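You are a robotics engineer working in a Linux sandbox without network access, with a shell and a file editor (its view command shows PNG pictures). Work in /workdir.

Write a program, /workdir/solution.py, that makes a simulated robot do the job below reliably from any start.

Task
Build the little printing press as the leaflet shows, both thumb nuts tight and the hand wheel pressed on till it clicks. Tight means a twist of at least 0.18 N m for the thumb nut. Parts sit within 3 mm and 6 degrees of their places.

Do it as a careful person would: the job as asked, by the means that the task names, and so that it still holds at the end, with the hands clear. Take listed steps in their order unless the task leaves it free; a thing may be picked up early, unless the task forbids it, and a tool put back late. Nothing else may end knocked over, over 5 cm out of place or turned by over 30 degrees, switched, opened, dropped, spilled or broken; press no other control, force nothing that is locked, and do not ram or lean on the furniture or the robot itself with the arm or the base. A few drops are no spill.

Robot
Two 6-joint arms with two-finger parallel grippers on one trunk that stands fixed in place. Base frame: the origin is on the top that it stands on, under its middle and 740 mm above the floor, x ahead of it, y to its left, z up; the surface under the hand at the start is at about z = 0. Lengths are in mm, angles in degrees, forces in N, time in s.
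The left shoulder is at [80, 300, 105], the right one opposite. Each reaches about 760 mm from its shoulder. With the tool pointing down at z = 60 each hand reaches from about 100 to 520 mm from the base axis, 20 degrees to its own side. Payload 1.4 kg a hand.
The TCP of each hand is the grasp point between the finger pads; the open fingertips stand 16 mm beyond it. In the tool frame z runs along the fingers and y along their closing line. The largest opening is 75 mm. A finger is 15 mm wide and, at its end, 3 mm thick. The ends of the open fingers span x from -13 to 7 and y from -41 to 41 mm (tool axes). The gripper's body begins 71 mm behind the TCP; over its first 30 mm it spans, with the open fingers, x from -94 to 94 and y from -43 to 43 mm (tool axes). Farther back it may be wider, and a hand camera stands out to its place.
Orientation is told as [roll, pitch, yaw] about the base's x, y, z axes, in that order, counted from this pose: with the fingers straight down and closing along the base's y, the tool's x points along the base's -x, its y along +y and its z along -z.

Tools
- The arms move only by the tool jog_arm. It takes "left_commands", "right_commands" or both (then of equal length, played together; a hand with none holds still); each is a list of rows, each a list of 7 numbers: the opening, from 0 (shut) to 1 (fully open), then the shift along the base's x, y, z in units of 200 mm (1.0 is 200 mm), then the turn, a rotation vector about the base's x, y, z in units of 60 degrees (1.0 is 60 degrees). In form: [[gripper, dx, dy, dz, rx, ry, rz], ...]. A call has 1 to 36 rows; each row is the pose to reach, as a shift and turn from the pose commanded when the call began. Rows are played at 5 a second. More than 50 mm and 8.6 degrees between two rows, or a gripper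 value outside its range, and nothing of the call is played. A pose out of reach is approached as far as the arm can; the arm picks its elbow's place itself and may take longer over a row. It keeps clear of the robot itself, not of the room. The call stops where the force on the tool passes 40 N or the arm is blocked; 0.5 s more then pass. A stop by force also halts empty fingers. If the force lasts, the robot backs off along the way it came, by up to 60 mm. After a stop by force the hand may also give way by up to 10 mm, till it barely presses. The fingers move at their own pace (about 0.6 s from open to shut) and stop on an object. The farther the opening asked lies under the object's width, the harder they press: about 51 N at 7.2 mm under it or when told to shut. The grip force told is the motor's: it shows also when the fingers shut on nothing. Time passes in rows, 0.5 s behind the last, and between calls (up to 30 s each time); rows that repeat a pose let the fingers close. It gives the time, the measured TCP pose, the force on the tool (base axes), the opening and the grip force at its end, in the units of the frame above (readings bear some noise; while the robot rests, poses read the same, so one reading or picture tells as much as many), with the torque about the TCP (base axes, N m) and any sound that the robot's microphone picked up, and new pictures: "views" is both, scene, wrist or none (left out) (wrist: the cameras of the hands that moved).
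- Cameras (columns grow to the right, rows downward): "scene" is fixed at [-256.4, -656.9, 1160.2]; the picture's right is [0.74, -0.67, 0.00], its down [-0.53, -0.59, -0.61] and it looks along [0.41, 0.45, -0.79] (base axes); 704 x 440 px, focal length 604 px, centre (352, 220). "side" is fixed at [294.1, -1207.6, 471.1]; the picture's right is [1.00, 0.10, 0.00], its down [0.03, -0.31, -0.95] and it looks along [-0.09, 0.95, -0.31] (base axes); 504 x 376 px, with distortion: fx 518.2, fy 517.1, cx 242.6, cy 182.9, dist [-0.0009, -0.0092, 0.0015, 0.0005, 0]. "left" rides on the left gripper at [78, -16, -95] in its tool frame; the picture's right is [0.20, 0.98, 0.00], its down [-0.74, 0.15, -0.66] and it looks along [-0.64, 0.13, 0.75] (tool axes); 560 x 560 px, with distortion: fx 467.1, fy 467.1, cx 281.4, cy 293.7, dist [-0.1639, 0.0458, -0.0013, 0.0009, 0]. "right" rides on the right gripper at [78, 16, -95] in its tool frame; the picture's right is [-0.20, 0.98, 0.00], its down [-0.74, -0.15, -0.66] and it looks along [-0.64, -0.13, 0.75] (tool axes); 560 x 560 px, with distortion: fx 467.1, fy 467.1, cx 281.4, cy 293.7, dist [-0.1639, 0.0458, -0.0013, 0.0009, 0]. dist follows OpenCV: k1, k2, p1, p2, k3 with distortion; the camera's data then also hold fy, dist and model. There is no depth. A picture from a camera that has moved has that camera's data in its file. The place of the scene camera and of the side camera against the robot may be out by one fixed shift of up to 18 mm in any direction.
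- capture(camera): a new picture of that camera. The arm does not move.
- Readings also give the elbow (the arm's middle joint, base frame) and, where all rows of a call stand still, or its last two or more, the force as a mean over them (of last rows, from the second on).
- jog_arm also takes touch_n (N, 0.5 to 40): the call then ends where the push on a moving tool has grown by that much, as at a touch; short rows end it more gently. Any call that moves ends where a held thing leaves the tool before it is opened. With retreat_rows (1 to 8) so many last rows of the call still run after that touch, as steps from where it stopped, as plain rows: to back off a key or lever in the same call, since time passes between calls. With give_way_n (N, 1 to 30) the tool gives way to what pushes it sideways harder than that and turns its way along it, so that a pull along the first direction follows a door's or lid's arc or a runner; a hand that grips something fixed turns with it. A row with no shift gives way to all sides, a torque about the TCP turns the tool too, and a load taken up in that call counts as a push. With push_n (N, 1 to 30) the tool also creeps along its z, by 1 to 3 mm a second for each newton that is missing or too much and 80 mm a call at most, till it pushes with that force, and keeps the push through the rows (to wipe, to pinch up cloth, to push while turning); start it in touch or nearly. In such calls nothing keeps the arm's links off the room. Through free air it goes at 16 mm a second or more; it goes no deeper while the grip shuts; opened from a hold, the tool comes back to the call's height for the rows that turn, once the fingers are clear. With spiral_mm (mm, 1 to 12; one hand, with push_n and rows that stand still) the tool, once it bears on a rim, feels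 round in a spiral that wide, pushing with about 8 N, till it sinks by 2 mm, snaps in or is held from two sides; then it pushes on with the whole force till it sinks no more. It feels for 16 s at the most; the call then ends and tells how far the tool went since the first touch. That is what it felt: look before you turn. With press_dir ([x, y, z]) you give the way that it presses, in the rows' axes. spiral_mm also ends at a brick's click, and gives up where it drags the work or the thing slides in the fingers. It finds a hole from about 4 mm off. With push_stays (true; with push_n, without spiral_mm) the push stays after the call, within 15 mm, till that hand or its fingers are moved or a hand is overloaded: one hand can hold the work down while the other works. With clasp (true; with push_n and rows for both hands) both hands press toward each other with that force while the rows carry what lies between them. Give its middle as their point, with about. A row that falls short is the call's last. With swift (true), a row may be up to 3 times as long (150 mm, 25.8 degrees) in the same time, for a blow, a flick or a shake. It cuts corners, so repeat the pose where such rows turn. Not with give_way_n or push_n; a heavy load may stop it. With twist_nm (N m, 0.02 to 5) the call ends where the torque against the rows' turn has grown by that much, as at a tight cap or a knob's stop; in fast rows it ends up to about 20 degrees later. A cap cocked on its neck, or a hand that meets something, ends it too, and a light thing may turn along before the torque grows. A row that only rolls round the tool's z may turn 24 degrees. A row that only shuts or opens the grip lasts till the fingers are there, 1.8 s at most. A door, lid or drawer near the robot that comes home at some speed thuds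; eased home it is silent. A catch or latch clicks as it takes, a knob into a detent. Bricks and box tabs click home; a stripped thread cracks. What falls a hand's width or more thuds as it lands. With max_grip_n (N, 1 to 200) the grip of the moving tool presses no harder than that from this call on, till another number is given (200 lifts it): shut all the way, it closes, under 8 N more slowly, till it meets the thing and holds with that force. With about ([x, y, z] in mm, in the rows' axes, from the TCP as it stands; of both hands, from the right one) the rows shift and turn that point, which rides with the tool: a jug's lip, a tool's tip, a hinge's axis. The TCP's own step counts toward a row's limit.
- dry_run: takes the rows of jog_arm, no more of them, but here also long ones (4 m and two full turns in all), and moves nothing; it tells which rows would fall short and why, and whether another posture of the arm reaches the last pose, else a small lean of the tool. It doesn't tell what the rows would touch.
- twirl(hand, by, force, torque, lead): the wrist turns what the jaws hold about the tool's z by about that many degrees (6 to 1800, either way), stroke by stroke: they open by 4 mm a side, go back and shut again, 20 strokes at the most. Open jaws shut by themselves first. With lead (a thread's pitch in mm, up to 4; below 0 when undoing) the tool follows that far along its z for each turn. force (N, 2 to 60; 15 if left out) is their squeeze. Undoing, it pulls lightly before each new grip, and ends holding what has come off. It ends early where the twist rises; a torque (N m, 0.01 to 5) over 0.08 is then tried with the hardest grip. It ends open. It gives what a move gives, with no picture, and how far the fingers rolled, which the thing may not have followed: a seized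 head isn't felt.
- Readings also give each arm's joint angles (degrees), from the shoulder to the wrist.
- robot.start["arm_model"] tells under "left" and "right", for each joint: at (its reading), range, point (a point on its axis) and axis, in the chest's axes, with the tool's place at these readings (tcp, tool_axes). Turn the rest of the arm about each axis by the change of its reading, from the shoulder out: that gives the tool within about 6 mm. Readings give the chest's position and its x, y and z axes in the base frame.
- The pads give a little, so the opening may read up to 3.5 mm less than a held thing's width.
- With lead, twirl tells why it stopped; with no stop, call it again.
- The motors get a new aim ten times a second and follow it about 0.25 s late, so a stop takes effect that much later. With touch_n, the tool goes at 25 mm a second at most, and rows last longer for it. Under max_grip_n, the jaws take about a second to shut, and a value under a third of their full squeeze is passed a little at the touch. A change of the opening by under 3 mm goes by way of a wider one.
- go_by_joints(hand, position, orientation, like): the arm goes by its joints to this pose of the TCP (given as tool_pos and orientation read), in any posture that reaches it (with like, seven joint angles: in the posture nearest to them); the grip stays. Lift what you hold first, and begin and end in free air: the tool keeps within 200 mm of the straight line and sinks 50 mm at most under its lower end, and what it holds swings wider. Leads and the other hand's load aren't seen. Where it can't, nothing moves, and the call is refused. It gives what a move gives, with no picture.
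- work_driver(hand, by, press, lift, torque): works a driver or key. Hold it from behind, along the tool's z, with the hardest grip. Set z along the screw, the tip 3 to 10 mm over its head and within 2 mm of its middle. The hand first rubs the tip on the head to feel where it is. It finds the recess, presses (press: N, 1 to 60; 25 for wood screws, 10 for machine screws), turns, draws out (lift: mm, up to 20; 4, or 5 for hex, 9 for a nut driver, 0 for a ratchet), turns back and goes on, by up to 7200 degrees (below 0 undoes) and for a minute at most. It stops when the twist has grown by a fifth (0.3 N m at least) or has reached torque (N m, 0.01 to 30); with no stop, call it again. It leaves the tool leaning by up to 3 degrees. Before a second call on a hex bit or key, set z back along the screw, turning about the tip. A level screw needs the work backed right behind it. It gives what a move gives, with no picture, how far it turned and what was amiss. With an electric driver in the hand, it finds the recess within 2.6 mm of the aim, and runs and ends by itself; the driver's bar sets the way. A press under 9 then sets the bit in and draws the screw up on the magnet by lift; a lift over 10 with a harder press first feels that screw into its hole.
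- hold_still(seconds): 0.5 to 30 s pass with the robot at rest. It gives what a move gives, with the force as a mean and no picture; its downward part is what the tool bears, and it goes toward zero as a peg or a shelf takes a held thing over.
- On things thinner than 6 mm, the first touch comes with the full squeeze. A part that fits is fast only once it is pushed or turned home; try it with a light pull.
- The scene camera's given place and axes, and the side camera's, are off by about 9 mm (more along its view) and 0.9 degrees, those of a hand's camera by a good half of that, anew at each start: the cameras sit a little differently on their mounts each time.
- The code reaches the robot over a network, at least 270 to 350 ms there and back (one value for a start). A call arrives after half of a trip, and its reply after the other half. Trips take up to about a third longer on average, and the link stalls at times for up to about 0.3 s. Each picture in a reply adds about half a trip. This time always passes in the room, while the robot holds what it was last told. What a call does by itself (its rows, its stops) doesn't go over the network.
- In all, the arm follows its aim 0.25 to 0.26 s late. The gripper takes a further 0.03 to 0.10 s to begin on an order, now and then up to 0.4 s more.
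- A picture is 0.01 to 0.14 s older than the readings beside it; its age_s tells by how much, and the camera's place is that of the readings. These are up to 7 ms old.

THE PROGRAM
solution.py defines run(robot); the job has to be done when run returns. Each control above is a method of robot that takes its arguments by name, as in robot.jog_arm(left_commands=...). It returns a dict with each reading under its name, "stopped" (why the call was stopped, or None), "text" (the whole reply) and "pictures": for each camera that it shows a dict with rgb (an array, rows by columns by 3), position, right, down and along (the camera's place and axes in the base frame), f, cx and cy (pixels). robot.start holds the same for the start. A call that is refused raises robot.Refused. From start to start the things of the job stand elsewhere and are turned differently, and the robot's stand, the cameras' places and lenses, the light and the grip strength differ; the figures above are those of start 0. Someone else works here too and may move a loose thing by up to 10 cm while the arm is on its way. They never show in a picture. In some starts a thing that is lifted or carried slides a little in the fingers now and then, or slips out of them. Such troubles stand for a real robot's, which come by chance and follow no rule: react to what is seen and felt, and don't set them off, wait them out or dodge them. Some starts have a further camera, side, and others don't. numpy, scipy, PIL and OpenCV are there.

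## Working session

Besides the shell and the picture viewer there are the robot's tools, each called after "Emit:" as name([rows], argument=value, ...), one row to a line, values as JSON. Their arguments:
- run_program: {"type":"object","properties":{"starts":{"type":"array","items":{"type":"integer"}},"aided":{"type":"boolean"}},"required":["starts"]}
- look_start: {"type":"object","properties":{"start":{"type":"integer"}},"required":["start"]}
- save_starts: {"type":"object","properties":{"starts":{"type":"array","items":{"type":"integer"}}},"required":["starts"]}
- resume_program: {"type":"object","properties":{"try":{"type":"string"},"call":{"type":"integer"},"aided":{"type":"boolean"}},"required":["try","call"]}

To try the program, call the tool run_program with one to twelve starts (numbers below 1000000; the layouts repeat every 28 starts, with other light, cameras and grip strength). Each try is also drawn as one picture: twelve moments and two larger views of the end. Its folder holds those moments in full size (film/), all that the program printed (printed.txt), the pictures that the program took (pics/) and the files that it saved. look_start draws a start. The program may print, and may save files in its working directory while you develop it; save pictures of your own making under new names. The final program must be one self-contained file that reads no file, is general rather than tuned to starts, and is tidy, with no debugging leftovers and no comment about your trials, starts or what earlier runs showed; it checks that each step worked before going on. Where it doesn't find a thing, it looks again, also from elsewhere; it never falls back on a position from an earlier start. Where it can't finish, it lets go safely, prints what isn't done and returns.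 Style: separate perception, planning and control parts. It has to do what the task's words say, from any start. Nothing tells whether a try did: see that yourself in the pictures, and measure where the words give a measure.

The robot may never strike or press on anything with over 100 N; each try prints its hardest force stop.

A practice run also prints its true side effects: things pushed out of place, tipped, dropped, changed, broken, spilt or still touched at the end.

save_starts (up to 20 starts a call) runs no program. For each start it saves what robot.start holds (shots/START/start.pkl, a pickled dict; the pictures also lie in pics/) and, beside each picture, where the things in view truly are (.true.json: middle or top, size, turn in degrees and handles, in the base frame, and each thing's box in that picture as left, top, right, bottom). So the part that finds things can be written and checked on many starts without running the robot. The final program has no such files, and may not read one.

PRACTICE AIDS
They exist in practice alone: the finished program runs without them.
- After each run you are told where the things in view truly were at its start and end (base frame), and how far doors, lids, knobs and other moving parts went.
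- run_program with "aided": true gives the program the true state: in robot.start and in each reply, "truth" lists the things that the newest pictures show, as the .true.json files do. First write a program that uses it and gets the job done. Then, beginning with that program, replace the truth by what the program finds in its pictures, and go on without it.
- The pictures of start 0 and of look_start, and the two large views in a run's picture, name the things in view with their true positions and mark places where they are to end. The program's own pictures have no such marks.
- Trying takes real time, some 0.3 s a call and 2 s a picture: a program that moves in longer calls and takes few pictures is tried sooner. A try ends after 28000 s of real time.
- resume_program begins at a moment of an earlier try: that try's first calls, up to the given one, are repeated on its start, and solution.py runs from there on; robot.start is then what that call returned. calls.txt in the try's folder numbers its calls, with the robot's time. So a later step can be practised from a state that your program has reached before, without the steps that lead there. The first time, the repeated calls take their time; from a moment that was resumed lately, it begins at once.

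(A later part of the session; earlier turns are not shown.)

```bash
cd /workdir; cat > tmp/base.py <<'E'
import numpy as np, pickle, time, os, sys
from scipy.spatial.transform import Rotation as Rot
R0=np.diag([-1.,1.,-1.])
def rpy2R(o): return Rot.from_euler('xyz',o,degrees=True).as_matrix()@R0
def R2rpy(R): return Rot.from_matrix(R@R0.T).as_euler('xyz',degrees=True)
class A:
    def __init__(s,robot):
        s.r=robot; s.last=robot.start; s.log=[]
        s.grip={'left':1.,'right':1.}
    def pose(s,h): return np.array(s.last[h+'_tool_pos']),rpy2R(s.last[h+'_orientation'])
    def rec(s,tag,rep):
        s.log.append((tag,rep))
        if 'left_tool_pos' in rep: s.last=rep
        return rep
    def rows(s,h,p,R,g=None,step=35,astep=8):
        p0,Rc=s.pose(h)
        d=np.array(p,float)-p0; rv=Rot.from_matrix(R@Rc.T).as_rotvec(degrees=True)
        n=int(max(1,np.ceil(np.linalg.norm(d)/step),np.ceil(np.linalg.norm(rv)/astep)))
        if g is not None: s.grip[h]=g
        rows=[[s.grip[h],*(d*k/n/200),*(rv*k/n/60)] for k in range(1,n+1)]
        return [[float(x) for x in r] for r in rows+[rows[-1]]]
    def go(s,h,p,R,g=None,**kw):
        if np.shape(R)==(3,): R=rpy2R(R)
        rep=s.rec('go',s.r.jog_arm(**{h+'_commands':s.rows(h,p,R,g)},**kw))
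        print(h,'want',np.round(p,1),np.round(R2rpy(R),1),'got',rep[h+'_tool_pos'],rep[h+'_orientation'],rep[h+'_joint angles'],rep['stopped'])
        return rep
    def cap(s,c): return s.rec('cap',s.r.capture(camera=c))
    def save(s): pickle.dump(s.log,open('log.pkl','wb'))
E
cat tmp/base.py > solution.py; cat >> solution.py <<'E'
def campose(h,c,along,roll=0):
    sg=-1 if h=='left' else 1
    C=np.array([[-0.2*sg,0.98,0],[-0.74,-0.15*sg,-0.66],[-0.64,-0.13*sg,0.75]]).T
    u,_,vt=np.linalg.svd(C); C=u@vt
    z=np.array(along,float); z/=np.linalg.norm(z)
    x=np.cross([0,0,1],z); x/=np.linalg.norm(x); y=np.cross(z,x)
    W=np.stack([x,y,z],1)@Rot.from_euler('z',roll,degrees=True).as_matrix()
    R=W@C.T
    return np.array(c)-R@np.array([78,16*sg,-95]),R
def run(robot):
    a=A(robot)
    print(os.getcwd(),os.listdir('.'),os.path.exists('/workdir/tmp/base.py'),os.cpu_count(),sys.version)
    print([x for x in dir(robot) if not x.startswith('_')])
    r=a.go('left',[330,300,260],[0,-10,0],views='wrist'); print(r['text']); print(r.keys())
    r=a.cap('left'); print(r['text']); print(r.keys())
    for c,al in [([300,100,330],[1,0,-0.7]),([380,130,290],[1,0,-0.6]),([380,20,290],[1,-0.1,-0.6]),([360,20,240],[1,-0.1,-0.75]),([360,130,240],[1,0,-0.75])]:
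        p,R=campose('left',c,al)
        a.go('left',p,R,views='wrist')
    a.go('left',[300,300,260],[0,-10,0])
    a.go('right',[330,-300,260],[0,-10,0])
    for c,al in [([380,-100,290],[1,0.1,-0.6]),([360,-100,220],[1,0.1,-0.75])]:
        p,R=campose('right',c,al)
        a.go('right',p,R,views='wrist')
    a.save()
E
```

```text
(no output)
```

Emit:
run_program(starts=[0], aided=true)

```text
start 0: the program ran to its end; ended at 17 s after 11 calls; force stops 0; side effects: none; picture: runs/003_start0/film.png
truly, at the start (base frame, mm): press frame middle [300.0, 75.0, 73.0], turned -180.0 degrees; brass lower bearing middle [114.0, -2.0, 15.0], turned -21.0 degrees; white upper bearing middle [359.0, -168.0, 26.0], turned 154.0 degrees; brass lower bearing middle [302.0, 461.0, 18.0], turned 3.0 degrees; white upper bearing middle [234.0, -293.0, 26.0], turned -142.0 degrees; steel roller middle [210.0, 219.0, 22.0], turned 179.0 degrees; black rubber roller middle [205.0, -191.0, 22.0], turned 179.0 degrees; press bed middle [346.0, 365.0, 25.0], turned 92.0 degrees; red felt pad middle [359.0, 272.0, 16.0], turned -91.0 degrees; teal top bridge middle [381.0, -318.0, 18.0], turned -91.0 degrees; thumb nut middle [115.0, -92.0, 10.0], turned 51.0 degrees; thumb nut middle [322.0, -405.0, 14.0], turned 103.0 degrees; red hand wheel middle [256.0, -363.0, 33.0], turned -1.0 degrees; grey work board middle [396.0, 17.0, 7.0], turned -91.0 degrees; leaflet middle [554.0, 14.0, 139.0], turned -91.0 degrees; yellow t-shirt middle [351.0, -689.0, 33.0]
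truly, at the end (base frame, mm): press frame middle [300.0, 75.0, 73.0], turned -180.0 degrees; brass lower bearing middle [114.0, -2.0, 15.0], turned -21.0 degrees; white upper bearing middle [359.0, -168.0, 26.0], turned 154.0 degrees; brass lower bearing middle [302.0, 461.0, 18.0], turned 3.0 degrees; white upper bearing middle [234.0, -293.0, 26.0], turned -142.0 degrees; steel roller middle [210.0, 219.0, 22.0], turned 179.0 degrees; black rubber roller middle [205.0, -191.0, 22.0], turned 179.0 degrees; press bed middle [346.0, 365.0, 25.0], turned 92.0 degrees; red felt pad middle [359.0, 272.0, 16.0], turned -91.0 degrees; teal top bridge middle [381.0, -318.0, 18.0], turned -91.0 degrees; thumb nut middle [115.0, -92.0, 10.0], turned 51.0 degrees; thumb nut middle [322.0, -405.0, 14.0], turned 103.0 degrees; red hand wheel middle [256.0, -363.0, 33.0], turned -1.0 degrees; leaflet middle [554.0, 14.0, 139.0], turned -91.0 degrees; grey work board middle [396.0, 17.0, 7.0], turned -91.0 degrees
es: [0.4, 14.0, 0.0, 74.0, 87.7, 89.8, 0.4]
left_elbow: [142.1, 298.3, 358.0]
left hand out of reach, approached as far as the arm can: row 3 (row 3: joint 4 at its end (1 is at the shoulder); short by 12.0 mm and 1.0 degrees)
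right_tool_pos: [398.3, -296.3, 117.0]
right_orientation: [0.2, 1.9, 0.1]
right_contact_force: [-0.2, -0.2, 1.0]
right_moment: [0.01, -0.02, -0.02]
right_opening: 74.9
right_grasp_force: 0.1
right_joint angles: [0.5, 26.7, 0.0, 73.7, 81.5, 89.7, 0.4]
right_elbow: [196.1, -298.0, 342.2]
left joints allow a turn about the tool's z of: [120.0, -120.0]
chest position: [-0.1, -0.0, 105.0]
chest axes: [[1.0, 0.0, 0.0], [0.0, 1.0, 0.0], [0.0, 0.0, 1.0]]
dict_keys(['stopped', 'text', 't', 'left_tool_pos', 'left_orientation', 'left_contact_force', 'left_moment', 'left_opening', 'left_grasp_force', 'left_joint angles', 'left_elbow', 'left hand out of reach, approached as far as the arm can', 'right_tool_pos', 'right_orientation', 'right_contact_force', 'right_moment', 'right_opening', 'right_grasp_force', 'right_joint angles', 'right_elbow', "left joints allow a turn about the tool's z of", 'chest position', 'chest axes', 'truth', 'pictures'])
taken
dict_keys(['stopped', 'text', 'taken', 'truth', 'pictures'])
left want [400.1 100.1 256.9] [  2.8 -13.6 -11.8] got [364.4, 280.2, 192.2] [-0.1, -5.7, -1.2] [3.5, 14.0, 0.0, 72.6, 87.7, 90.1, 2.3] None
left want [485.  130.1 224.1] [  3.7 -17.6 -12.1] got [395.0, 237.4, 200.2] [0.6, -9.7, -3.9] [10.6, 19.6, 0.0, 63.1, 87.7, 91.7, 6.6] None
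left want [484.6   9.7 224.4] [  3.7 -17.7 -17.8] got [402.4, 218.1, 200.0] [0.8, -10.7, -5.1] [13.5, 21.6, 0.0, 60.3, 87.6, 92.4, 8.3] None
left want [457.4  10.4 163.9] [  2.5 -11.9 -17.5] got [416.9, 160.0, 189.3] [1.2, -11.4, -8.9] [21.6, 28.9, 0.0, 52.2, 88.0, 93.6, 12.4] None
left want [457.7 130.1 163.7] [  2.4 -11.8 -11.8] got [449.2, 137.1, 165.6] [2.0, -11.9, -10.7] [23.2, 38.8, 0.0, 41.8, 88.2, 94.5, 12.3] None
left want [300 300 260] [  0. -10.   0.] got [371.5, 222.8, 213.1] [1.3, -11.8, -5.3] [14.3, 13.7, 0.0, 67.7, 87.2, 93.1, 8.9] None
right want [ 330 -300  260] [  0. -10.   0.] got [371.0, -298.3, 182.6] [0.1, -5.2, -0.1] [0.2, 15.3, 0.0, 73.2, 86.3, 89.9, 0.3] None
right want [484.6 -89.7 224.4] [ -3.7 -17.7  17.8] got [388.9, -258.8, 190.8] [0.1, -8.4, 3.3] [6.9, 17.7, 0.0, 67.9, 86.0, 90.4, 3.6] None
right want [457.4 -90.4 143.9] [ -2.5 -11.9  17.5] got [458.3, -104.2, 147.1] [-1.7, -13.7, 15.7] [26.7, 41.6, 0.0, 41.6, 83.7, 94.3, 10.8] None
```

```bash
cd /workdir; ls -la runs/003_start0 runs/003_start0/pics; cat runs/003_start0/printed.txt | head -20; cat runs/003_start0/calls.txt | cut -c1-400; python3 -c "
import pickle
L=pickle.load(open('runs/003_start0/log.pkl','rb'))
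for t,r in L:
    print(t,r.get('t'),r.get('left hand out of reach, approached as far as the arm can'),r.get('right hand out of reach, approached as far as the arm can'),r.get('left_contact_force'))
print(L[0][1]['truth'])
"
```

```text
runs/003_start0:
total 9392
drwxr-xr-x 4 agent agent    4096 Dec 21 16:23 .
drwxr-xr-x 3 agent agent    4096 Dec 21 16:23 ..
-rw-r--r-- 1 agent agent     182 Jan  1  1970 calls.txt
drwxr-xr-x 2 agent agent    4096 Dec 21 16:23 film
-rw-r--r-- 1 agent agent 1066114 Jan  1  1970 film.png
-rw-r--r-- 1 agent agent 8518417 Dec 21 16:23 log.pkl
drwxr-xr-x 2 agent agent    4096 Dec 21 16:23 pics
-rw-r--r-- 1 agent agent    2989 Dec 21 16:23 printed.txt
-rw-r--r-- 1 agent agent    2707 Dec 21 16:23 solution.py

runs/003_start0/pics:
total 4452
drwxr-xr-x 2 agent agent   4096 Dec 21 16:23 .
drwxr-xr-x 4 agent agent   4096 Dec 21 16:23 ..
-rw-r--r-- 1 agent agent    274 Jan  1  1970 000_left.json
-rw-r--r-- 1 agent agent 324613 Jan  1  1970 000_left.png
-rw-r--r-- 1 agent agent    276 Jan  1  1970 000_right.json
-rw-r--r-- 1 agent agent 326813 Jan  1  1970 000_right.png
-rw-r--r-- 1 agent agent    196 Jan  1  1970 000_scene.json
-rw-r--r-- 1 agent agent 449411 Jan  1  1970 000_scene.png
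-rw-r--r-- 1 agent agent    275 Jan  1  1970 000_side.json
-rw-r--r-- 1 agent agent 245436 Jan  1  1970 000_side.png
-rw-r--r-- 1 agent agent    273 Jan  1  1970 001_left.json
-rw-r--r-- 1 agent agent 333588 Jan  1  1970 001_left.png
-rw-r--r-- 1 agent agent    274 Jan  1  1970 002_left.json
-rw-r--r-- 1 agent agent 329626 Jan  1  1970 002_left.png
-rw-r--r-- 1 agent agent    274 Jan  1  1970 003_left.json
-rw-r--r-- 1 agent agent 341804 Jan  1  1970 003_left.png
-rw-r--r-- 1 agent agent    272 Jan  1  1970 004_left.json
-rw-r--r-- 1 agent agent 347266 Jan  1  1970 004_left.png
-rw-r--r-- 1 agent agent    271 Jan  1  1970 005_left.json
-rw-r--r-- 1 agent agent 362946 Jan  1  1970 005_left.png
-rw-r--r-- 1 agent agent    273 Jan  1  1970 007_left.json
-rw-r--r-- 1 agent agent 352687 Jan  1  1970 007_left.png
-rw-r--r-- 1 agent agent    274 Jan  1  1970 008_left.json
-rw-r--r-- 1 agent agent 356472 Jan  1  1970 008_left.png
-rw-r--r-- 1 agent agent    273 Jan  1  1970 012_right.json
-rw-r--r-- 1 agent agent 340651 Jan  1  1970 012_right.png
-rw-r--r-- 1 agent agent    274 Jan  1  1970 013_right.json
-rw-r--r-- 1 agent agent 359987 Jan  1  1970 013_right.png
/workdir/runs/003_start0 ['.link', 'solution.py', 'printed.txt', 'pics'] True 2 3.13.15 (main, Aug  5 2026, 12:25:43) [GCC 15.3.0]
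['Refused', 'start']
left want [330 300 260] [  0. -10.   0.] got [360.9, 296.6, 187.3] [-0.3, -4.4, 0.0] [0.4, 14.0, 0.0, 74.0, 87.7, 89.8, 0.4] None
t: 1.4
left_tool_pos: [360.9, 296.6, 187.3]
left_orientation: [-0.3, -4.4, 0.0]
left_contact_force: [-0.7, 0.4, -1.7]
left_moment: [-0.02, -0.04, 0.0]
left_opening: 75.0
left_grasp_force: 0.0
left_joint angles: [0.4, 14.0, 0.0, 74.0, 87.7, 89.8, 0.4]
left_elbow: [142.1, 298.3, 358.0]
left hand out of reach, approached as far as the arm can: row 3 (row 3: joint 4 at its end (1 is at the shoulder); short by 12.0 mm and 1.0 degrees)
right_tool_pos: [398.3, -296.3, 117.0]
right_orientation: [0.2, 1.9, 0.1]
right_contact_force: [-0.2, -0.2, 1.0]
right_moment: [0.01, -0.02, -0.02]
right_opening: 74.9
right_grasp_force: 0.1
right_joint angles: [0.5, 26.7, 0.0, 73.7, 81.5, 89.7, 0.4]
1 1.4 s jog_arm
2 2.0 s capture
3 3.3 s jog_arm
4 4.8 s jog_arm
5 6.1 s jog_arm
6 7.8 s jog_arm
7 9.3 s jog_arm
8 11.2 s jog_arm
9 12.9 s jog_arm
10 14.1 s jog_arm
11 16.4 s jog_arm
go 1.4 row 3 (row 3: joint 4 at its end (1 is at the shoulder); short by 12.0 mm and 1.0 degrees) None [-0.7, 0.4, -1.7]
cap None None None None
go 3.3 row 1 (row 1: joint 4 at its end (1 is at the shoulder); short by 11.0 mm and 1.0 degrees) None [-1.3, 2.2, -4.2]
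go 4.8 row 2 (row 2: joint 4 at its end (1 is at the shoulder); short by 12.0 mm and 1.0 degrees) None [-4.7, 0.8, -4.0]
go 6.1 row 1 (row 1: joint 4 at its end (1 is at the shoulder); short by 11.0 mm and 1.0 degrees) None [-6.4, 2.3, -4.9]
go 7.8 row 3 (row 3: joint 4 at its end (1 is at the shoulder); short by 31.0 mm and 2.0 degrees) None [-3.5, 1.2, -2.7]
go 9.3 row 2 (row 2: joint 4 at its end (1 is at the shoulder); short by 10.0 mm and 1.0 degrees) None [-5.8, 1.7, -4.1]
go 11.2 row 4 (row 4: joint 4 at its end (1 is at the shoulder); short by 9.0 mm and 0.0 degrees) None [-3.6, 0.2, -2.5]
go 12.9 None row 3 (row 3: joint 4 at its end (1 is at the shoulder); short by 20.0 mm and 1.0 degrees) [2.1, -1.0, 0.4]
go 14.1 None row 2 (row 2: joint 4 at its end (1 is at the shoulder); short by 24.0 mm and 2.0 degrees) [1.5, -0.8, -0.1]
go 16.4 None row 6 (row 6: joint 4 at its end (1 is at the shoulder); short by 21.0 mm and 2.0 degrees) [1.0, -1.5, -0.3]
[{'name': 'press frame', 'centre': [300.0, 75.0, 73.0], 'size': [140.0, 130.0, 134.0], 'yaw': -180.0, 'tilt': 0, 'foot_top_z': [6.0, 140.0]}, {'name': 'brass lower bearing', 'centre': [114.0, -2.0, 15.0], 'size': [19.0, 28.0, 23.0], 'yaw': -21.0, 'tilt': 26, 'foot_top_z': [0.0, 29.0]}, {'name': 'white upper bearing', 'centre': [359.0, -168.0, 26.0], 'size': [19.0, 28.0, 40.0], 'yaw': 154.0, 'tilt': 0, 'foot_top_z': [6.0, 46.0]}, {'name': 'brass lower bearing', 'centre': [302.0, 461.0, 18.0], 'size': [19.0, 28.0, 23.0], 'yaw': 3.0, 'tilt': 0, 'foot_top_z': [6.0, 29.0]}, {'name': 'white upper bearing', 'centre': [234.0, -293.0, 26.0], 'size': [19.0, 28.0, 40.0], 'yaw': -142.0, 'tilt': 0, 'foot_top_z': [6.0, 46.0]}, {'name': 'steel roller', 'centre': [210.0, 219.0, 22.0], 'size': [32.0, 32.0, 116.0], 'yaw': 179.0, 'tilt':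 90, 'foot_top_z': [4.0, 40.0]}, {'name': 'black rubber roller', 'centre': [205.0, -191.0, 22.0], 'size': [32.0, 32.0, 136.0], 'yaw': 179.0, 'tilt': 90, 'foot_top_z': [4.0, 40.0]}, {'name': 'press bed', 'centre': [346.0, 365.0, 25.0], 'size': [78.0, 190.0, 22.0], 'yaw': 92.0, 'tilt': 0, 'foot_top_z': [14.0, 36.0]}, {'name': 'red felt pad', 'centre': [359.0, 272.0, 16.0], 'size': [56.0, 130.0, 4.0], 'yaw': -91.0, 'tilt': 0, 'foot_top_z': [14.0, 18.0]}, {'name': 'teal top bridge', 'centre': [381.0, -318.0, 18.0], 'size': [111.0, 64.0, 8.0], 'yaw': -91.0, 'tilt': 0, 'foot_top_z': [14.0, 22.0]}, {'name': 'thumb nut', 'centre': [115.0, -92.0, 10.0], 'size': [26.0, 24.0, 16.0], 'yaw': 51.0, 'tilt': 42, 'foot_top_z': [-6.0, 27.0]}, {'name': 'thumb nut', 'centre': [322.0, -405.0, 14.0], 'size': [26.0, 24.0, 16.0], 'yaw': 103.0, 'tilt': 0, 'foot_top_z': [6.0, 22.0]}, {'name': 'red hand wheel', 'centre': [256.0, -363.0, 33.0], 'size': [55.0, 52.0, 25.0], 'yaw': -1.0, 'tilt': 90, 'foot_top_z': [2.0, 64.0]}, {'name': 'grey work board', 'centre': [396.0, 17.0, 7.0], 'size': [920.0, 540.0, 14.0], 'yaw': -91.0, 'tilt': 0, 'foot_top_z': [0.0, 14.0]}, {'name': 'leaflet', 'centre': [554.0, 14.0, 139.0], 'size': [420.0, 193.0, 265.0], 'yaw': -91.0, 'tilt': 0, 'foot_top_z': [6.0, 271.0]}, {'name': 'yellow t-shirt', 'centre': [351.0, -689.0, 33.0], 'corners': [[272.0, -735.0, 8.0], [439.0, -754.0, 13.0], [435.0, -619.0, 4.0], [288.0, -610.0, 16.0]], 'top_z': 113.0}]
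```

```bash
cd /workdir; cat > tmp/kin.py <<'E'
import numpy as np, pickle
from scipy.spatial.transform import Rotation as Rot
from base import *
def rot(ax,a):
    x,y,z=ax; K=np.array([[0,-z,y],[z,0,-x],[-y,x,0]])
    return np.eye(3)+np.sin(a)*K+(1-np.cos(a))*K@K
class Kin:
    def __init__(s,start,h):
        m=start['arm_model'][h]; I=[0,1,3,4,5,6]
        s.at=np.array(m['at'])[I]; s.rng=np.array(m['range'])[I]
        c=np.array(start['chest position'])
        s.pt=np.array(m['point'])[I]+c; s.ax=np.array(m['axis'])[I]; s.ax/=np.linalg.norm(s.ax,axis=1)[:,None]
        s.tcp=np.array(m['tcp'])+c; u,_,vt=np.linalg.svd(np.array(m['tool_axes']).T); s.R=u@vt
    def fk(s,q,full=False):
        R=np.eye(3); t=np.zeros(3); P=[];Ax=[]
        for i in range(6):
            P.append(R@s.pt[i]+t); Ax.append(R@s.ax[i])
            Ri=rot(s.ax[i],np.radians(q[i]-s.at[i]))
            t=R@(s.pt[i]-Ri@s.pt[i])+t; R=R@Ri
        if full: return R@s.tcp+t,R@s.R,np.array(P),np.array(Ax)
        return R@s.tcp+t,R@s.R
    def ik(s,p,Rt,q0=None,lim=False):
        q=np.array(s.at if q0 is None else q0,float)
        for it in range(60):
            pp,R,P,Ax=s.fk(q,True)
            e=np.r_[p-pp,200*Rot.from_matrix(Rt@R.T).as_rotvec()]
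            if np.linalg.norm(e)<.05: break
            J=np.vstack([np.cross(Ax,pp-P).T,200*Ax.T])
            dq=np.degrees(np.linalg.solve(J.T@J+25*np.eye(6),J.T@e))
            q+=dq*min(1,20/np.abs(dq).max())
            q[2]=max(q[2],s.rng[2,0])
        return q,np.linalg.norm(e)
    def margin(s,q): return np.min(np.minimum(q-s.rng[:,0],s.rng[:,1]-q))
if __name__=='__main__':
    st=pickle.load(open('shots/0/start.pkl','rb'))
    L=pickle.load(open('runs/003_start0/log.pkl','rb'))
    for h in ('left','right'):
        k=Kin(st,h)
        for t,r in L:
            if t=='go':
                q=np.array(r[h+'_joint angles'])[[0,1,3,4,5,6]]
                p,R=k.fk(q); print(h,np.round(p-r[h+'_tool_pos'],1),np.round(R2rpy(R)-r[h+'_orientation'],1))
    k=Kin(st,'left')
    print(k.fk([0,0,0,0,90,0],True))
    for yaw in (0,90):
      for pitch in (0,-10,-20,-30,10):
        print('yaw',yaw,'pitch',pitch)
        for x in range(200,640,40):
            R=Rot.from_euler('y',pitch,degrees=True).as_matrix()@rpy2R([0,0,yaw])
            ok=[]
            for z in range(0,400,5):
                q,e=k.ik(np.array([x,300,z]),R)
                if e<1 and k.margin(q)>0: ok.append(z)
            print(f' r{x-60}:',(ok[0],ok[-1]) if ok else None,end='')
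        print()
E
PYTHONPATH=tmp python3 tmp/kin.py
```

```text
left [-0.2  0.4 -0.5] [ 0.1  0.1 -0. ]
left [-0.2 -0.3 -0.1] [-0. -0.  0.]
left [ 0.  -0.2 -0.1] [-0. -0. -0.]
left [0.2 0.3 0.1] [ 0. -0.  0.]
left [ 0.1 -0.3 -0.3] [-0.1 -0.  -0.1]
left [-0.1  0.1  0.1] [-0. -0.  0.]
left [-0.3  0.1  0.1] [-0.   0.1  0.1]
left [-0.2  0.1 -0. ] [-0.   0.1 -0. ]
left [-0.2  0.  -0. ] [-0.   0.1 -0. ]
left [-0.2 -0.1 -0. ] [-0.   0.1 -0. ]
right [ 0.   0.4 -0. ] [0.1 0.  0. ]
right [ 0.1  0.  -0. ] [-0.  0.  0.]
right [ 0.1  0.1 -0. ] [-0.  0.  0.]
right [ 0.   0.2 -0. ] [-0.   0.   0.1]
right [ 0.1  0.2 -0. ] [-0.  0.  0.]
right [ 0.   0.1 -0. ] [-0.  0.  0.]
right [ 0.   0.1 -0.1] [0.1 0.  0. ]
right [-0.1 -0.1  0.2] [0. 0. 0.]
right [0.  0.2 0.2] [ 0.  0. -0.]
right [ 0.1 -0.2 -0.1] [-0.   0.  -0.1]
(array([ 63.86538661, 300.04974828, 854.34317567]), array([[ 9.99999991e-01,  1.23264175e-04, -5.53121981e-05],
       [-1.23263869e-04,  9.99999992e-01,  5.53095848e-06],
       [ 5.53128794e-05, -5.52414043e-06,  9.99999998e-01]]), array([[ 59.9       , 300.        ,  64.1       ],
       [ 79.90089802, 299.93613926, 105.        ],
       [ 79.89498716, 300.02894761, 369.014737  ],
       [ 19.86334615, 299.97471836, 614.01753114],
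       [-19.61947114, 300.03645308, 688.04396782],
       [ 19.90954264, 300.01975395, 723.36190647]]), array([[ 0.00000000e+00,  0.00000000e+00, -1.00000000e+00],
       [ 9.31064172e-05,  9.99999996e-01,  0.00000000e+00],
       [ 9.31064172e-05,  9.99999996e-01,  1.20228701e-19],
       [ 9.31064172e-05,  9.99999996e-01,  5.22046640e-20],
       [-9.99999996e-01,  9.03465190e-05, -2.20125029e-05],
       [ 5.30603102e-05, -1.99756309e-05, -9.99999998e-01]]))
yaw 0 pitch 0
 r140: (0, 165) r180: (0, 175) r220: (0, 180) r260: (0, 175) r300: (0, 165) r340: (0, 150) r380: (0, 125) r420: (0, 90) r460: (0, 30) r500: None r540: None
yaw 0 pitch -10
 r140: (0, 190) r180: (0, 205) r220: (0, 215) r260: (0, 215) r300: (0, 210) r340: (0, 200) r380: (0, 185) r420: (0, 155) r460: (0, 115) r500: (0, 50) r540: None
yaw 0 pitch -20
 r140: (0, 220) r180: (0, 240) r220: (0, 255) r260: (0, 260) r300: (0, 255) r340: (0, 250) r380: (0, 235) r420: (0, 215) r460: (0, 185) r500: (0, 135) r540: (0, 60)
yaw 0 pitch -30
 r140: (0, 260) r180: (0, 280) r220: (0, 295) r260: (0, 305) r300: (0, 305) r340: (0, 300) r380: (0, 290) r420: (0, 270) r460: (0, 240) r500: (0, 205) r540: (0, 150)
yaw 0 pitch 10
 r140: (0, 140) r180: (0, 145) r220: (0, 145) r260: (0, 135) r300: (0, 120) r340: (0, 95) r380: (0, 60) r420: (0, 5) r460: None r500: None r540: None
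yaw 90 pitch 0
 r140: (0, 150) r180: (0, 165) r220: (0, 175) r260: (0, 180) r300: (0, 175) r340: (0, 165) r380: (0, 150) r420: (0, 125) r460: (0, 90) r500: (0, 35) r540: None
yaw 90 pitch -10
 r140: (0, 175) r180: (0, 200) r220: (0, 215) r260: (0, 220) r300: (0, 225) r340: (0, 220) r380: (0, 210) r420: (0, 190) r460: (0, 165) r500: (0, 125) r540: (0, 60)
yaw 90 pitch -20
 r140: (0, 205) r180: (0, 235) r220: (0, 255) r260: (0, 265) r300: (0, 270) r340: (0, 270) r380: (0, 265) r420: (0, 250) r460: (0, 230) r500: (0, 195) r540: (0, 150)
yaw 90 pitch -30
 r140: (0, 230) r180: (0, 275) r220: (0, 300) r260: (0, 315) r300: (0, 325) r340: (0, 325) r380: (0, 320) r420: (0, 310) r460: (0, 290) r500: (0, 260) r540: (0, 220)
yaw 90 pitch 10
 r140: (0, 125) r180: (0, 135) r220: (0, 140) r260: (0, 135) r300: (0, 130) r340: (0, 115) r380: (0, 90) r420: (0, 55) r460: (0, 0) r500: None r540: None
```

View /workdir/runs/003_start0/pics/008_left.png

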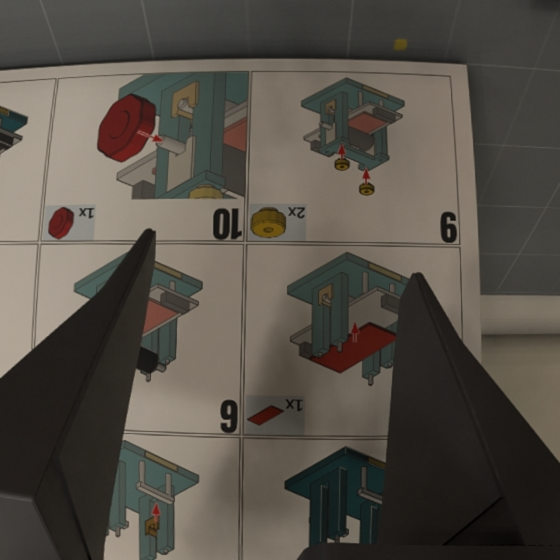

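```bash
cd /workdir; cat > tmp/ex.py <<'E'
import sys; sys.path.insert(0,'/workdir/tmp')
from base import *
from kin import *
I6=[0,1,3,4,5,6]
def camT(h):
    sg=-1 if h=='left' else 1
    C=np.array([[-0.2031*sg,0.9792,0],[-0.7385,-0.153*sg,-0.6565],[-0.643,-0.1334*sg,0.754]]).T
    u,_,vt=np.linalg.svd(C); return np.array([78,16*sg,-95.]),u@vt
class B(A):
    def __init__(s,robot):
        super().__init__(robot); s.k={h:Kin(robot.start,h) for h in('left','right')}
        s.cmd={h:s.pose(h) for h in s.k}
    def q(s,h): return np.array(s.last[h+'_joint angles'])[I6]
    def goq(s,h,q,g=None,**kw):
        k=s.k[h]; p0,Rc=s.cmd[h]; q0,_=k.ik(p0,Rc,s.q(h))
        if g is not None: s.grip[h]=g
        n=1
        while True:
            P=[k.fk(q0+(q-q0)*i/n) for i in range(n+1)]
            if all(np.linalg.norm(a[0]-b[0])<35 and Rot.from_matrix(a[1]@b[1].T).magnitude()<np.radians(8) for a,b in zip(P,P[1:])): break
            n+=1
        rows=[[float(x) for x in (s.grip[h],*((p-p0)/200),*(Rot.from_matrix(R@Rc.T).as_rotvec(degrees=True)/60))] for p,R in P[1:]]
        rows=(rows+[rows[-1]]*2)[:36]
        rep=s.rec('go',s.r.jog_arm(**{h+'_commands':rows},**kw)); s.cmd[h]=P[-1]
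        print(h,'want',np.round(P[-1][0],1),np.round(R2rpy(P[-1][1]),1),'got',rep[h+'_tool_pos'],rep[h+'_orientation'],rep[h+'_joint angles'],rep['stopped'],[v for k_,v in rep.items() if 'reach' in k_])
        return rep
    def gop(s,h,p,R,g=None,**kw):
        if np.shape(R)==(3,): R=rpy2R(R)
        q,e=s.k[h].ik(np.array(p,float),R,s.q(h))
        if e>1 or s.k[h].margin(q)<0.5: print('unreachable',p,np.round(q),e); return None
        return s.goq(h,q,g,**kw)
def viewpose(h,target,d,dist,pix=(281,140),roll=0):
    """tool pose so that target is at pixel pix, seen along d from dist"""
    t,C=camT(h); d=np.array(d,float); d/=np.linalg.norm(d)
    r=np.array([(pix[0]-281.4)/467,(pix[1]-293.7)/467,1]); r/=np.linalg.norm(r)
    def fr(z,x):
        x=x-z*(x@z); x/=np.linalg.norm(x); return np.stack([x,np.cross(z,x),z],1)
    W=fr(d,np.cross([0,0,1],d))@Rot.from_euler('z',roll,degrees=True).as_matrix()@fr(r,np.array([1.,0,0])).T
    R=W@C.T
    return np.array(target)-d*dist-R@t,R
E
cat > solution.py <<'E'
import sys; sys.path.insert(0,'/workdir/tmp')
from ex import *
def run(robot):
    a=B(robot)
    a.gop('left',[330,300,220],[0,-25,0])
    a.gop('right',[300,-330,220],[0,-25,0])
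    lean=np.radians(27)
    for col,cols in enumerate([150,50,-50,-150]):
        rws=[225,135,45] if col%2==0 else [45,135,225]
        for v in rws:
            T=np.array([521+v*np.sin(lean),125+cols,6+v*np.cos(lean)])
            az=np.arctan2(T[1]-300,T[0]-60)*.5
            el=np.radians(38)
            p,R=viewpose('left',T,[np.cos(az)*np.cos(el),np.sin(az)*np.cos(el),-np.sin(el)],185,pix=(281,130))
            a.gop('left',p,R,views='wrist')
    a.save()
E
```

```text
(no output)
```

Emit:
run_program(starts=[1])

```text
start 1: the program ran to its end; ended at 16 s after 7 calls; force stops 0; side effects: none; picture: runs/004_start1/film.png
truly, at the start (base frame, mm): press frame middle [211.0, 137.0, 73.0], turned 179.0 degrees; brass lower bearing middle [334.0, 54.0, 18.0], turned 138.0 degrees; white upper bearing middle [224.0, -132.0, 26.0], turned -158.0 degrees; brass lower bearing middle [483.0, 34.0, 18.0], turned -68.0 degrees; white upper bearing middle [550.0, -228.0, 26.0], turned 146.0 degrees; steel roller middle [266.0, 316.0, 22.0], turned -179.0 degrees; black rubber roller middle [277.0, -94.0, 22.0], turned -179.0 degrees; press bed middle [355.0, 529.0, 23.0], turned -143.0 degrees; red felt pad middle [413.0, 374.0, 16.0], turned -89.0 degrees; teal top bridge middle [458.0, -215.0, 18.0], turned -89.0 degrees; thumb nut middle [401.0, 157.0, 14.0], turned -176.0 degrees; thumb nut middle [500.0, -13.0, 14.0], turned 94.0 degrees; red hand wheel middle [335.0, -264.0, 33.0], turned 1.0 degrees; grey work board middle [459.0, 121.0, 7.0], turned -89.0 degrees; yellow t-shirt middle [351.0, -539.0, 33.0]; leaflet middle [618.0, 125.0, 139.0], turned -89.0 degrees
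truly, at the end (base frame, mm): press frame middle [211.0, 137.0, 73.0], turned 179.0 degrees; brass lower bearing middle [334.0, 54.0, 18.0], turned 138.0 degrees; white upper bearing middle [224.0, -132.0, 26.0], turned -158.0 degrees; brass lower bearing middle [483.0, 34.0, 18.0], turned -68.0 degrees; white upper bearing middle [550.0, -228.0, 26.0], turned 146.0 degrees; steel roller middle [266.0, 316.0, 22.0], turned -179.0 degrees; black rubber roller middle [277.0, -94.0, 22.0], turned -179.0 degrees; press bed middle [355.0, 529.0, 23.0], turned -143.0 degrees; red felt pad middle [413.0, 374.0, 16.0], turned -89.0 degrees; teal top bridge middle [458.0, -215.0, 18.0], turned -89.0 degrees; thumb nut middle [401.0, 157.0, 14.0], turned -176.0 degrees; thumb nut middle [500.0, -13.0, 14.0], turned 94.0 degrees; red hand wheel middle [335.0, -264.0, 33.0], turned 1.0 degrees; leaflet middle [618.0, 125.0, 139.0], turned -89.0 degrees; grey work board middle [459.0, 121.0, 7.0], turned -89.0 degrees; yellow t-shirt middle [351.0, -539.0, 33.0]
left want [330. 300. 220.] [ -0. -25.  -0.] got [330.7, 300.6, 219.6] [-0.3, -25.0, 0.2] [-0.3, -10.1, 0.0, 92.7, 72.4, 89.7, -0.1] None []
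right want [ 300. -330.  220.] [ -0. -25.  -0.] got [298.9, -329.5, 220.0] [-0.3, -24.5, 0.2] [-7.8, -15.6, 0.0, 96.6, 74.6, 86.9, -7.3] None []
unreachable [594.02710661 275.56443024 278.46442231] [  4.  47.  13.  86.  91. -10.] 61.43885597291402
left want [553.2 275.6 198.3] [  6.8 -29.6 -14.9] got [551.0, 276.9, 199.0] [6.3, -29.6, -14.4] [3.9, 38.6, 0.0, 37.6, 73.6, 91.1, -9.1] None []
left want [512.3 275.7 118.1] [  6.8 -29.6 -15. ] got [513.4, 277.1, 115.3] [6.4, -29.5, -14.7] [4.2, 21.9, 0.0, 83.0, 45.0, 91.2, -9.1] None []
left want [512.5 178.6 118.1] [  6.8 -29.6 -20.8] got [512.2, 178.1, 119.4] [6.3, -30.0, -20.8] [16.9, 25.3, 0.0, 77.4, 47.0, 94.4, -3.3] None []
unreachable [553.353723   178.33213099 198.27383514] [16. 54.  9. 87. 95. -4.] 2.465921660110114
unreachable [594.18638266 178.0934916  278.46442231] [14. 53.  2. 93. 94. -5.] 79.19142840436449
unreachable [594.53078153  80.42214732 278.46442231] [24. 55.  2. 91. 97. -0.] 101.37507479149151
unreachable [553.74645469  80.80312305 198.27383514] [26. 59.  2. 88. 97.  1.] 28.84840823555295
left want [513.   81.2 118.1] [  6.8 -29.6 -26. ] got [513.0, 81.0, 119.2] [6.6, -29.8, -26.2] [28.1, 35.3, 0.0, 62.0, 53.1, 97.6, 1.7] None []
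left want [513.2 -16.3 117.9] [  6.8 -29.7 -30.5] got [513.0, -15.9, 125.8] [6.6, -30.6, -30.8] [37.4, 59.2, 0.0, 17.7, 73.4, 100.0, 5.8] None []
unreachable [554.2609542  -17.07652299 198.27383514] [35. 52. 22. 75. 99.  5.] 67.01189633040934
unreachable [594.99241268 -17.54294626 278.46442231] [33. 48. 22. 78. 99.  3.] 135.74217198239498
```

```bash
cd /workdir; cat > solution.py <<'E'
import sys; sys.path.insert(0,'/workdir/tmp')
from ex import *
def run(robot):
    a=B(robot)
    a.gop('left',[330,300,220],[0,-25,0])
    a.gop('right',[300,-330,220],[0,-25,0])
    lean=np.radians(27)
    for col,cols in enumerate([150,50,-50,-150]):
        rws=[225,135,45] if col%2==0 else [45,135,225]
        for v in rws:
            T=np.array([454+v*np.sin(lean),134+cols,6+v*np.cos(lean)])
            az=np.arctan2(T[1]-300,T[0]-60)*.5
            for el,dist in [(38,180),(28,180),(20,190),(15,200),(15,230),(15,260)]:
                el=np.radians(el)
                p,R=viewpose('left',T,[np.cos(az)*np.cos(el),np.sin(az)*np.cos(el),-np.sin(el)],dist,pix=(281,130))
                if a.gop('left',p,R,views='wrist'): break
    a.save()
E
```

```text
(no output)
```

Emit:
run_program(starts=[6], aided=true)

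```text
start 6: the program ran to its end; ended at 30 s after 14 calls; force stops 0; side effects: none; picture: runs/005_start6/film.png
truly, at the start (base frame, mm): press frame middle [165.0, 122.0, 73.0], turned 110.0 degrees; brass lower bearing middle [192.0, 466.0, 18.0], turned 1.0 degrees; white upper bearing middle [276.0, -311.0, 26.0], turned 94.0 degrees; brass lower bearing middle [225.0, 242.0, 18.0], turned 109.0 degrees; white upper bearing middle [399.0, -68.0, 26.0], turned 154.0 degrees; steel roller middle [203.0, 332.0, 22.0], turned -180.0 degrees; black rubber roller middle [205.0, -78.0, 22.0], turned -180.0 degrees; press bed middle [368.0, 565.0, 22.0], turned 155.0 degrees; red felt pad middle [351.0, 388.0, 16.0], turned -90.0 degrees; teal top bridge middle [384.0, -202.0, 18.0], turned -90.0 degrees; thumb nut middle [263.0, -73.0, 14.0], turned -9.0 degrees; thumb nut middle [396.0, 237.0, 14.0], turned -87.0 degrees; red hand wheel middle [260.0, -249.0, 33.0], turned 0.0 degrees; grey work board middle [392.0, 133.0, 7.0], turned -90.0 degrees; leaflet middle [551.0, 134.0, 139.0], turned -90.0 degrees
truly, at the end (base frame, mm): press frame middle [165.0, 122.0, 73.0], turned 110.0 degrees; brass lower bearing middle [192.0, 466.0, 18.0], turned 1.0 degrees; white upper bearing middle [276.0, -311.0, 26.0], turned 94.0 degrees; brass lower bearing middle [225.0, 242.0, 18.0], turned 109.0 degrees; white upper bearing middle [399.0, -68.0, 26.0], turned 154.0 degrees; steel roller middle [203.0, 332.0, 22.0], turned -180.0 degrees; black rubber roller middle [205.0, -78.0, 22.0], turned -180.0 degrees; press bed middle [368.0, 565.0, 22.0], turned 155.0 degrees; red felt pad middle [351.0, 388.0, 16.0], turned -90.0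 degrees; teal top bridge middle [384.0, -202.0, 18.0], turned -90.0 degrees; thumb nut middle [263.0, -73.0, 14.0], turned -9.0 degrees; thumb nut middle [396.0, 237.0, 14.0], turned -87.0 degrees; red hand wheel middle [260.0, -249.0, 33.0], turned 0.0 degrees; leaflet middle [551.0, 134.0, 139.0], turned -90.0 degrees; grey work board middle [392.0, 133.0, 7.0], turned -90.0 degrees
  43.  13.  93.  91. -10.] 25.429307176776184
left want [519.4 284.5 270. ] [  9.8 -39.3 -16.1] got [518.5, 283.3, 270.4] [9.3, -38.9, -15.5] [3.6, 23.6, 0.0, 47.7, 68.9, 91.7, -9.3] None []
left want [490.1 284.4 195.2] [  6.8 -29.6 -14.5] got [491.1, 284.4, 193.4] [6.9, -29.1, -14.5] [3.6, 19.2, 0.0, 68.7, 62.2, 91.6, -9.5] None []
left want [449.2 284.4 115. ] [  6.8 -29.6 -14.6] got [450.4, 285.4, 113.6] [6.9, -29.3, -14.5] [3.8, 8.0, 0.0, 101.0, 41.0, 91.6, -9.3] None []
left want [449.5 187.3 115. ] [  6.8 -29.6 -21.3] got [448.3, 187.2, 115.4] [6.6, -29.7, -21.5] [18.6, 11.2, 0.0, 97.0, 41.9, 95.1, -2.6] None []
left want [490.3 187.1 195.2] [  6.8 -29.6 -20.6] got [489.8, 186.2, 194.4] [6.8, -29.5, -20.7] [17.0, 22.9, 0.0, 63.4, 63.9, 94.9, -3.2] None []
unreachable [531.11834433 186.80488181 275.38611494] [15. 39. 23. 87. 94. -4.] 36.31299618345286
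left want [519.6 188.1 270. ] [  9.8 -39.3 -21.8] got [519.0, 186.3, 271.5] [9.3, -39.2, -21.6] [16.4, 29.2, 0.0, 38.7, 72.3, 95.9, -4.1] None []
unreachable [531.47409748  89.05464749 275.38611494] [26. 52.  2. 95. 97.  1.] 58.05852824135514
unreachable [520.13395788  91.41609444 269.96570962] [ 28.  50.   2.  88. 100.   1.] 11.350574237651852
left want [502.6  95.1 267.6] [ 12.8 -46.9 -29. ] got [504.6, 94.8, 264.2] [12.7, -46.6, -29.2] [29.0, 22.1, 0.0, 56.0, 55.3, 102.6, -0.1] None []
left want [490.7  89.5 195.2] [  6.8 -29.6 -26.2] got [491.7, 90.0, 195.3] [7.4, -29.8, -26.9] [28.6, 34.4, 0.0, 45.6, 70.4, 98.3, 1.5] None []
left want [449.9  89.9 115. ] [  6.8 -29.6 -27.2] got [451.5, 89.9, 113.1] [6.7, -29.1, -27.1] [31.1, 21.2, 0.0, 84.2, 45.9, 98.6, 3.5] None []
left want [450.5  -8.  115. ] [  6.8 -29.6 -32.1] got [448.8, -7.8, 116.0] [6.6, -29.7, -32.3] [41.3, 34.2, 0.0, 64.3, 53.0, 101.1, 8.0] None []
unreachable [491.22836499  -8.55395559 195.19552776] [ 38.  48.  24.  78. 100.   6.] 22.89159100700938
left want [480.2  -5.1 189.8] [  9.8 -39.3 -32.6] got [478.4, -7.1, 183.5] [9.2, -38.6, -32.4] [40.2, 34.2, 0.0, 52.2, 56.2, 104.0, 6.3] None []
unreachable [531.94474875  -9.03197111 275.38611494] [ 36.  49.  12.  84. 100.   4.] 84.35065390541777
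unreachable [520.82391721  -5.79124534 269.96570962] [ 37.  49.  12.  78. 103.   4.] 42.96542187204016
unreachable [503.66265578  -0.79027559 267.65071849] [ 39.  44.  18.  71. 107.   4.] 2.0412248270826066
left want [489.5   3.3 265.2] [ 15.2 -51.7 -35.3] got [489.9, 2.9, 262.1] [15.0, -51.0, -35.1] [40.3, 27.5, 0.0, 51.5, 51.1, 109.0, 3.5] None []
```

```bash
cd /workdir; cat > tmp/leaf.py <<'E'
import pickle,cv2,numpy as np
L=pickle.load(open('runs/005_start6/log.pkl','rb'))
ims=[r['pictures']['left']['rgb'] for t,r in L if r['pictures']]
order=[0,5,6,11,1,4,7,10,2,3,8,9]
out=[]
for i in order:
    im=ims[i][::-1,::-1][270:560,110:450]
    im=cv2.resize(im,None,fx=2.2,fy=2.2,interpolation=cv2.INTER_CUBIC).astype(float)
    im=np.clip(im/np.percentile(im.reshape(-1,3),90,axis=0)*235,0,255).astype(np.uint8)
    out.append(im)
for k in range(3):
    o=out[4*k:4*k+4]
    cv2.imwrite(f'tmp/leaf{k}.png',np.vstack([np.hstack(o[:2]),np.hstack(o[2:])])[:,:,::-1])
E
python3 tmp/leaf.py
```

```text
(no output)
```

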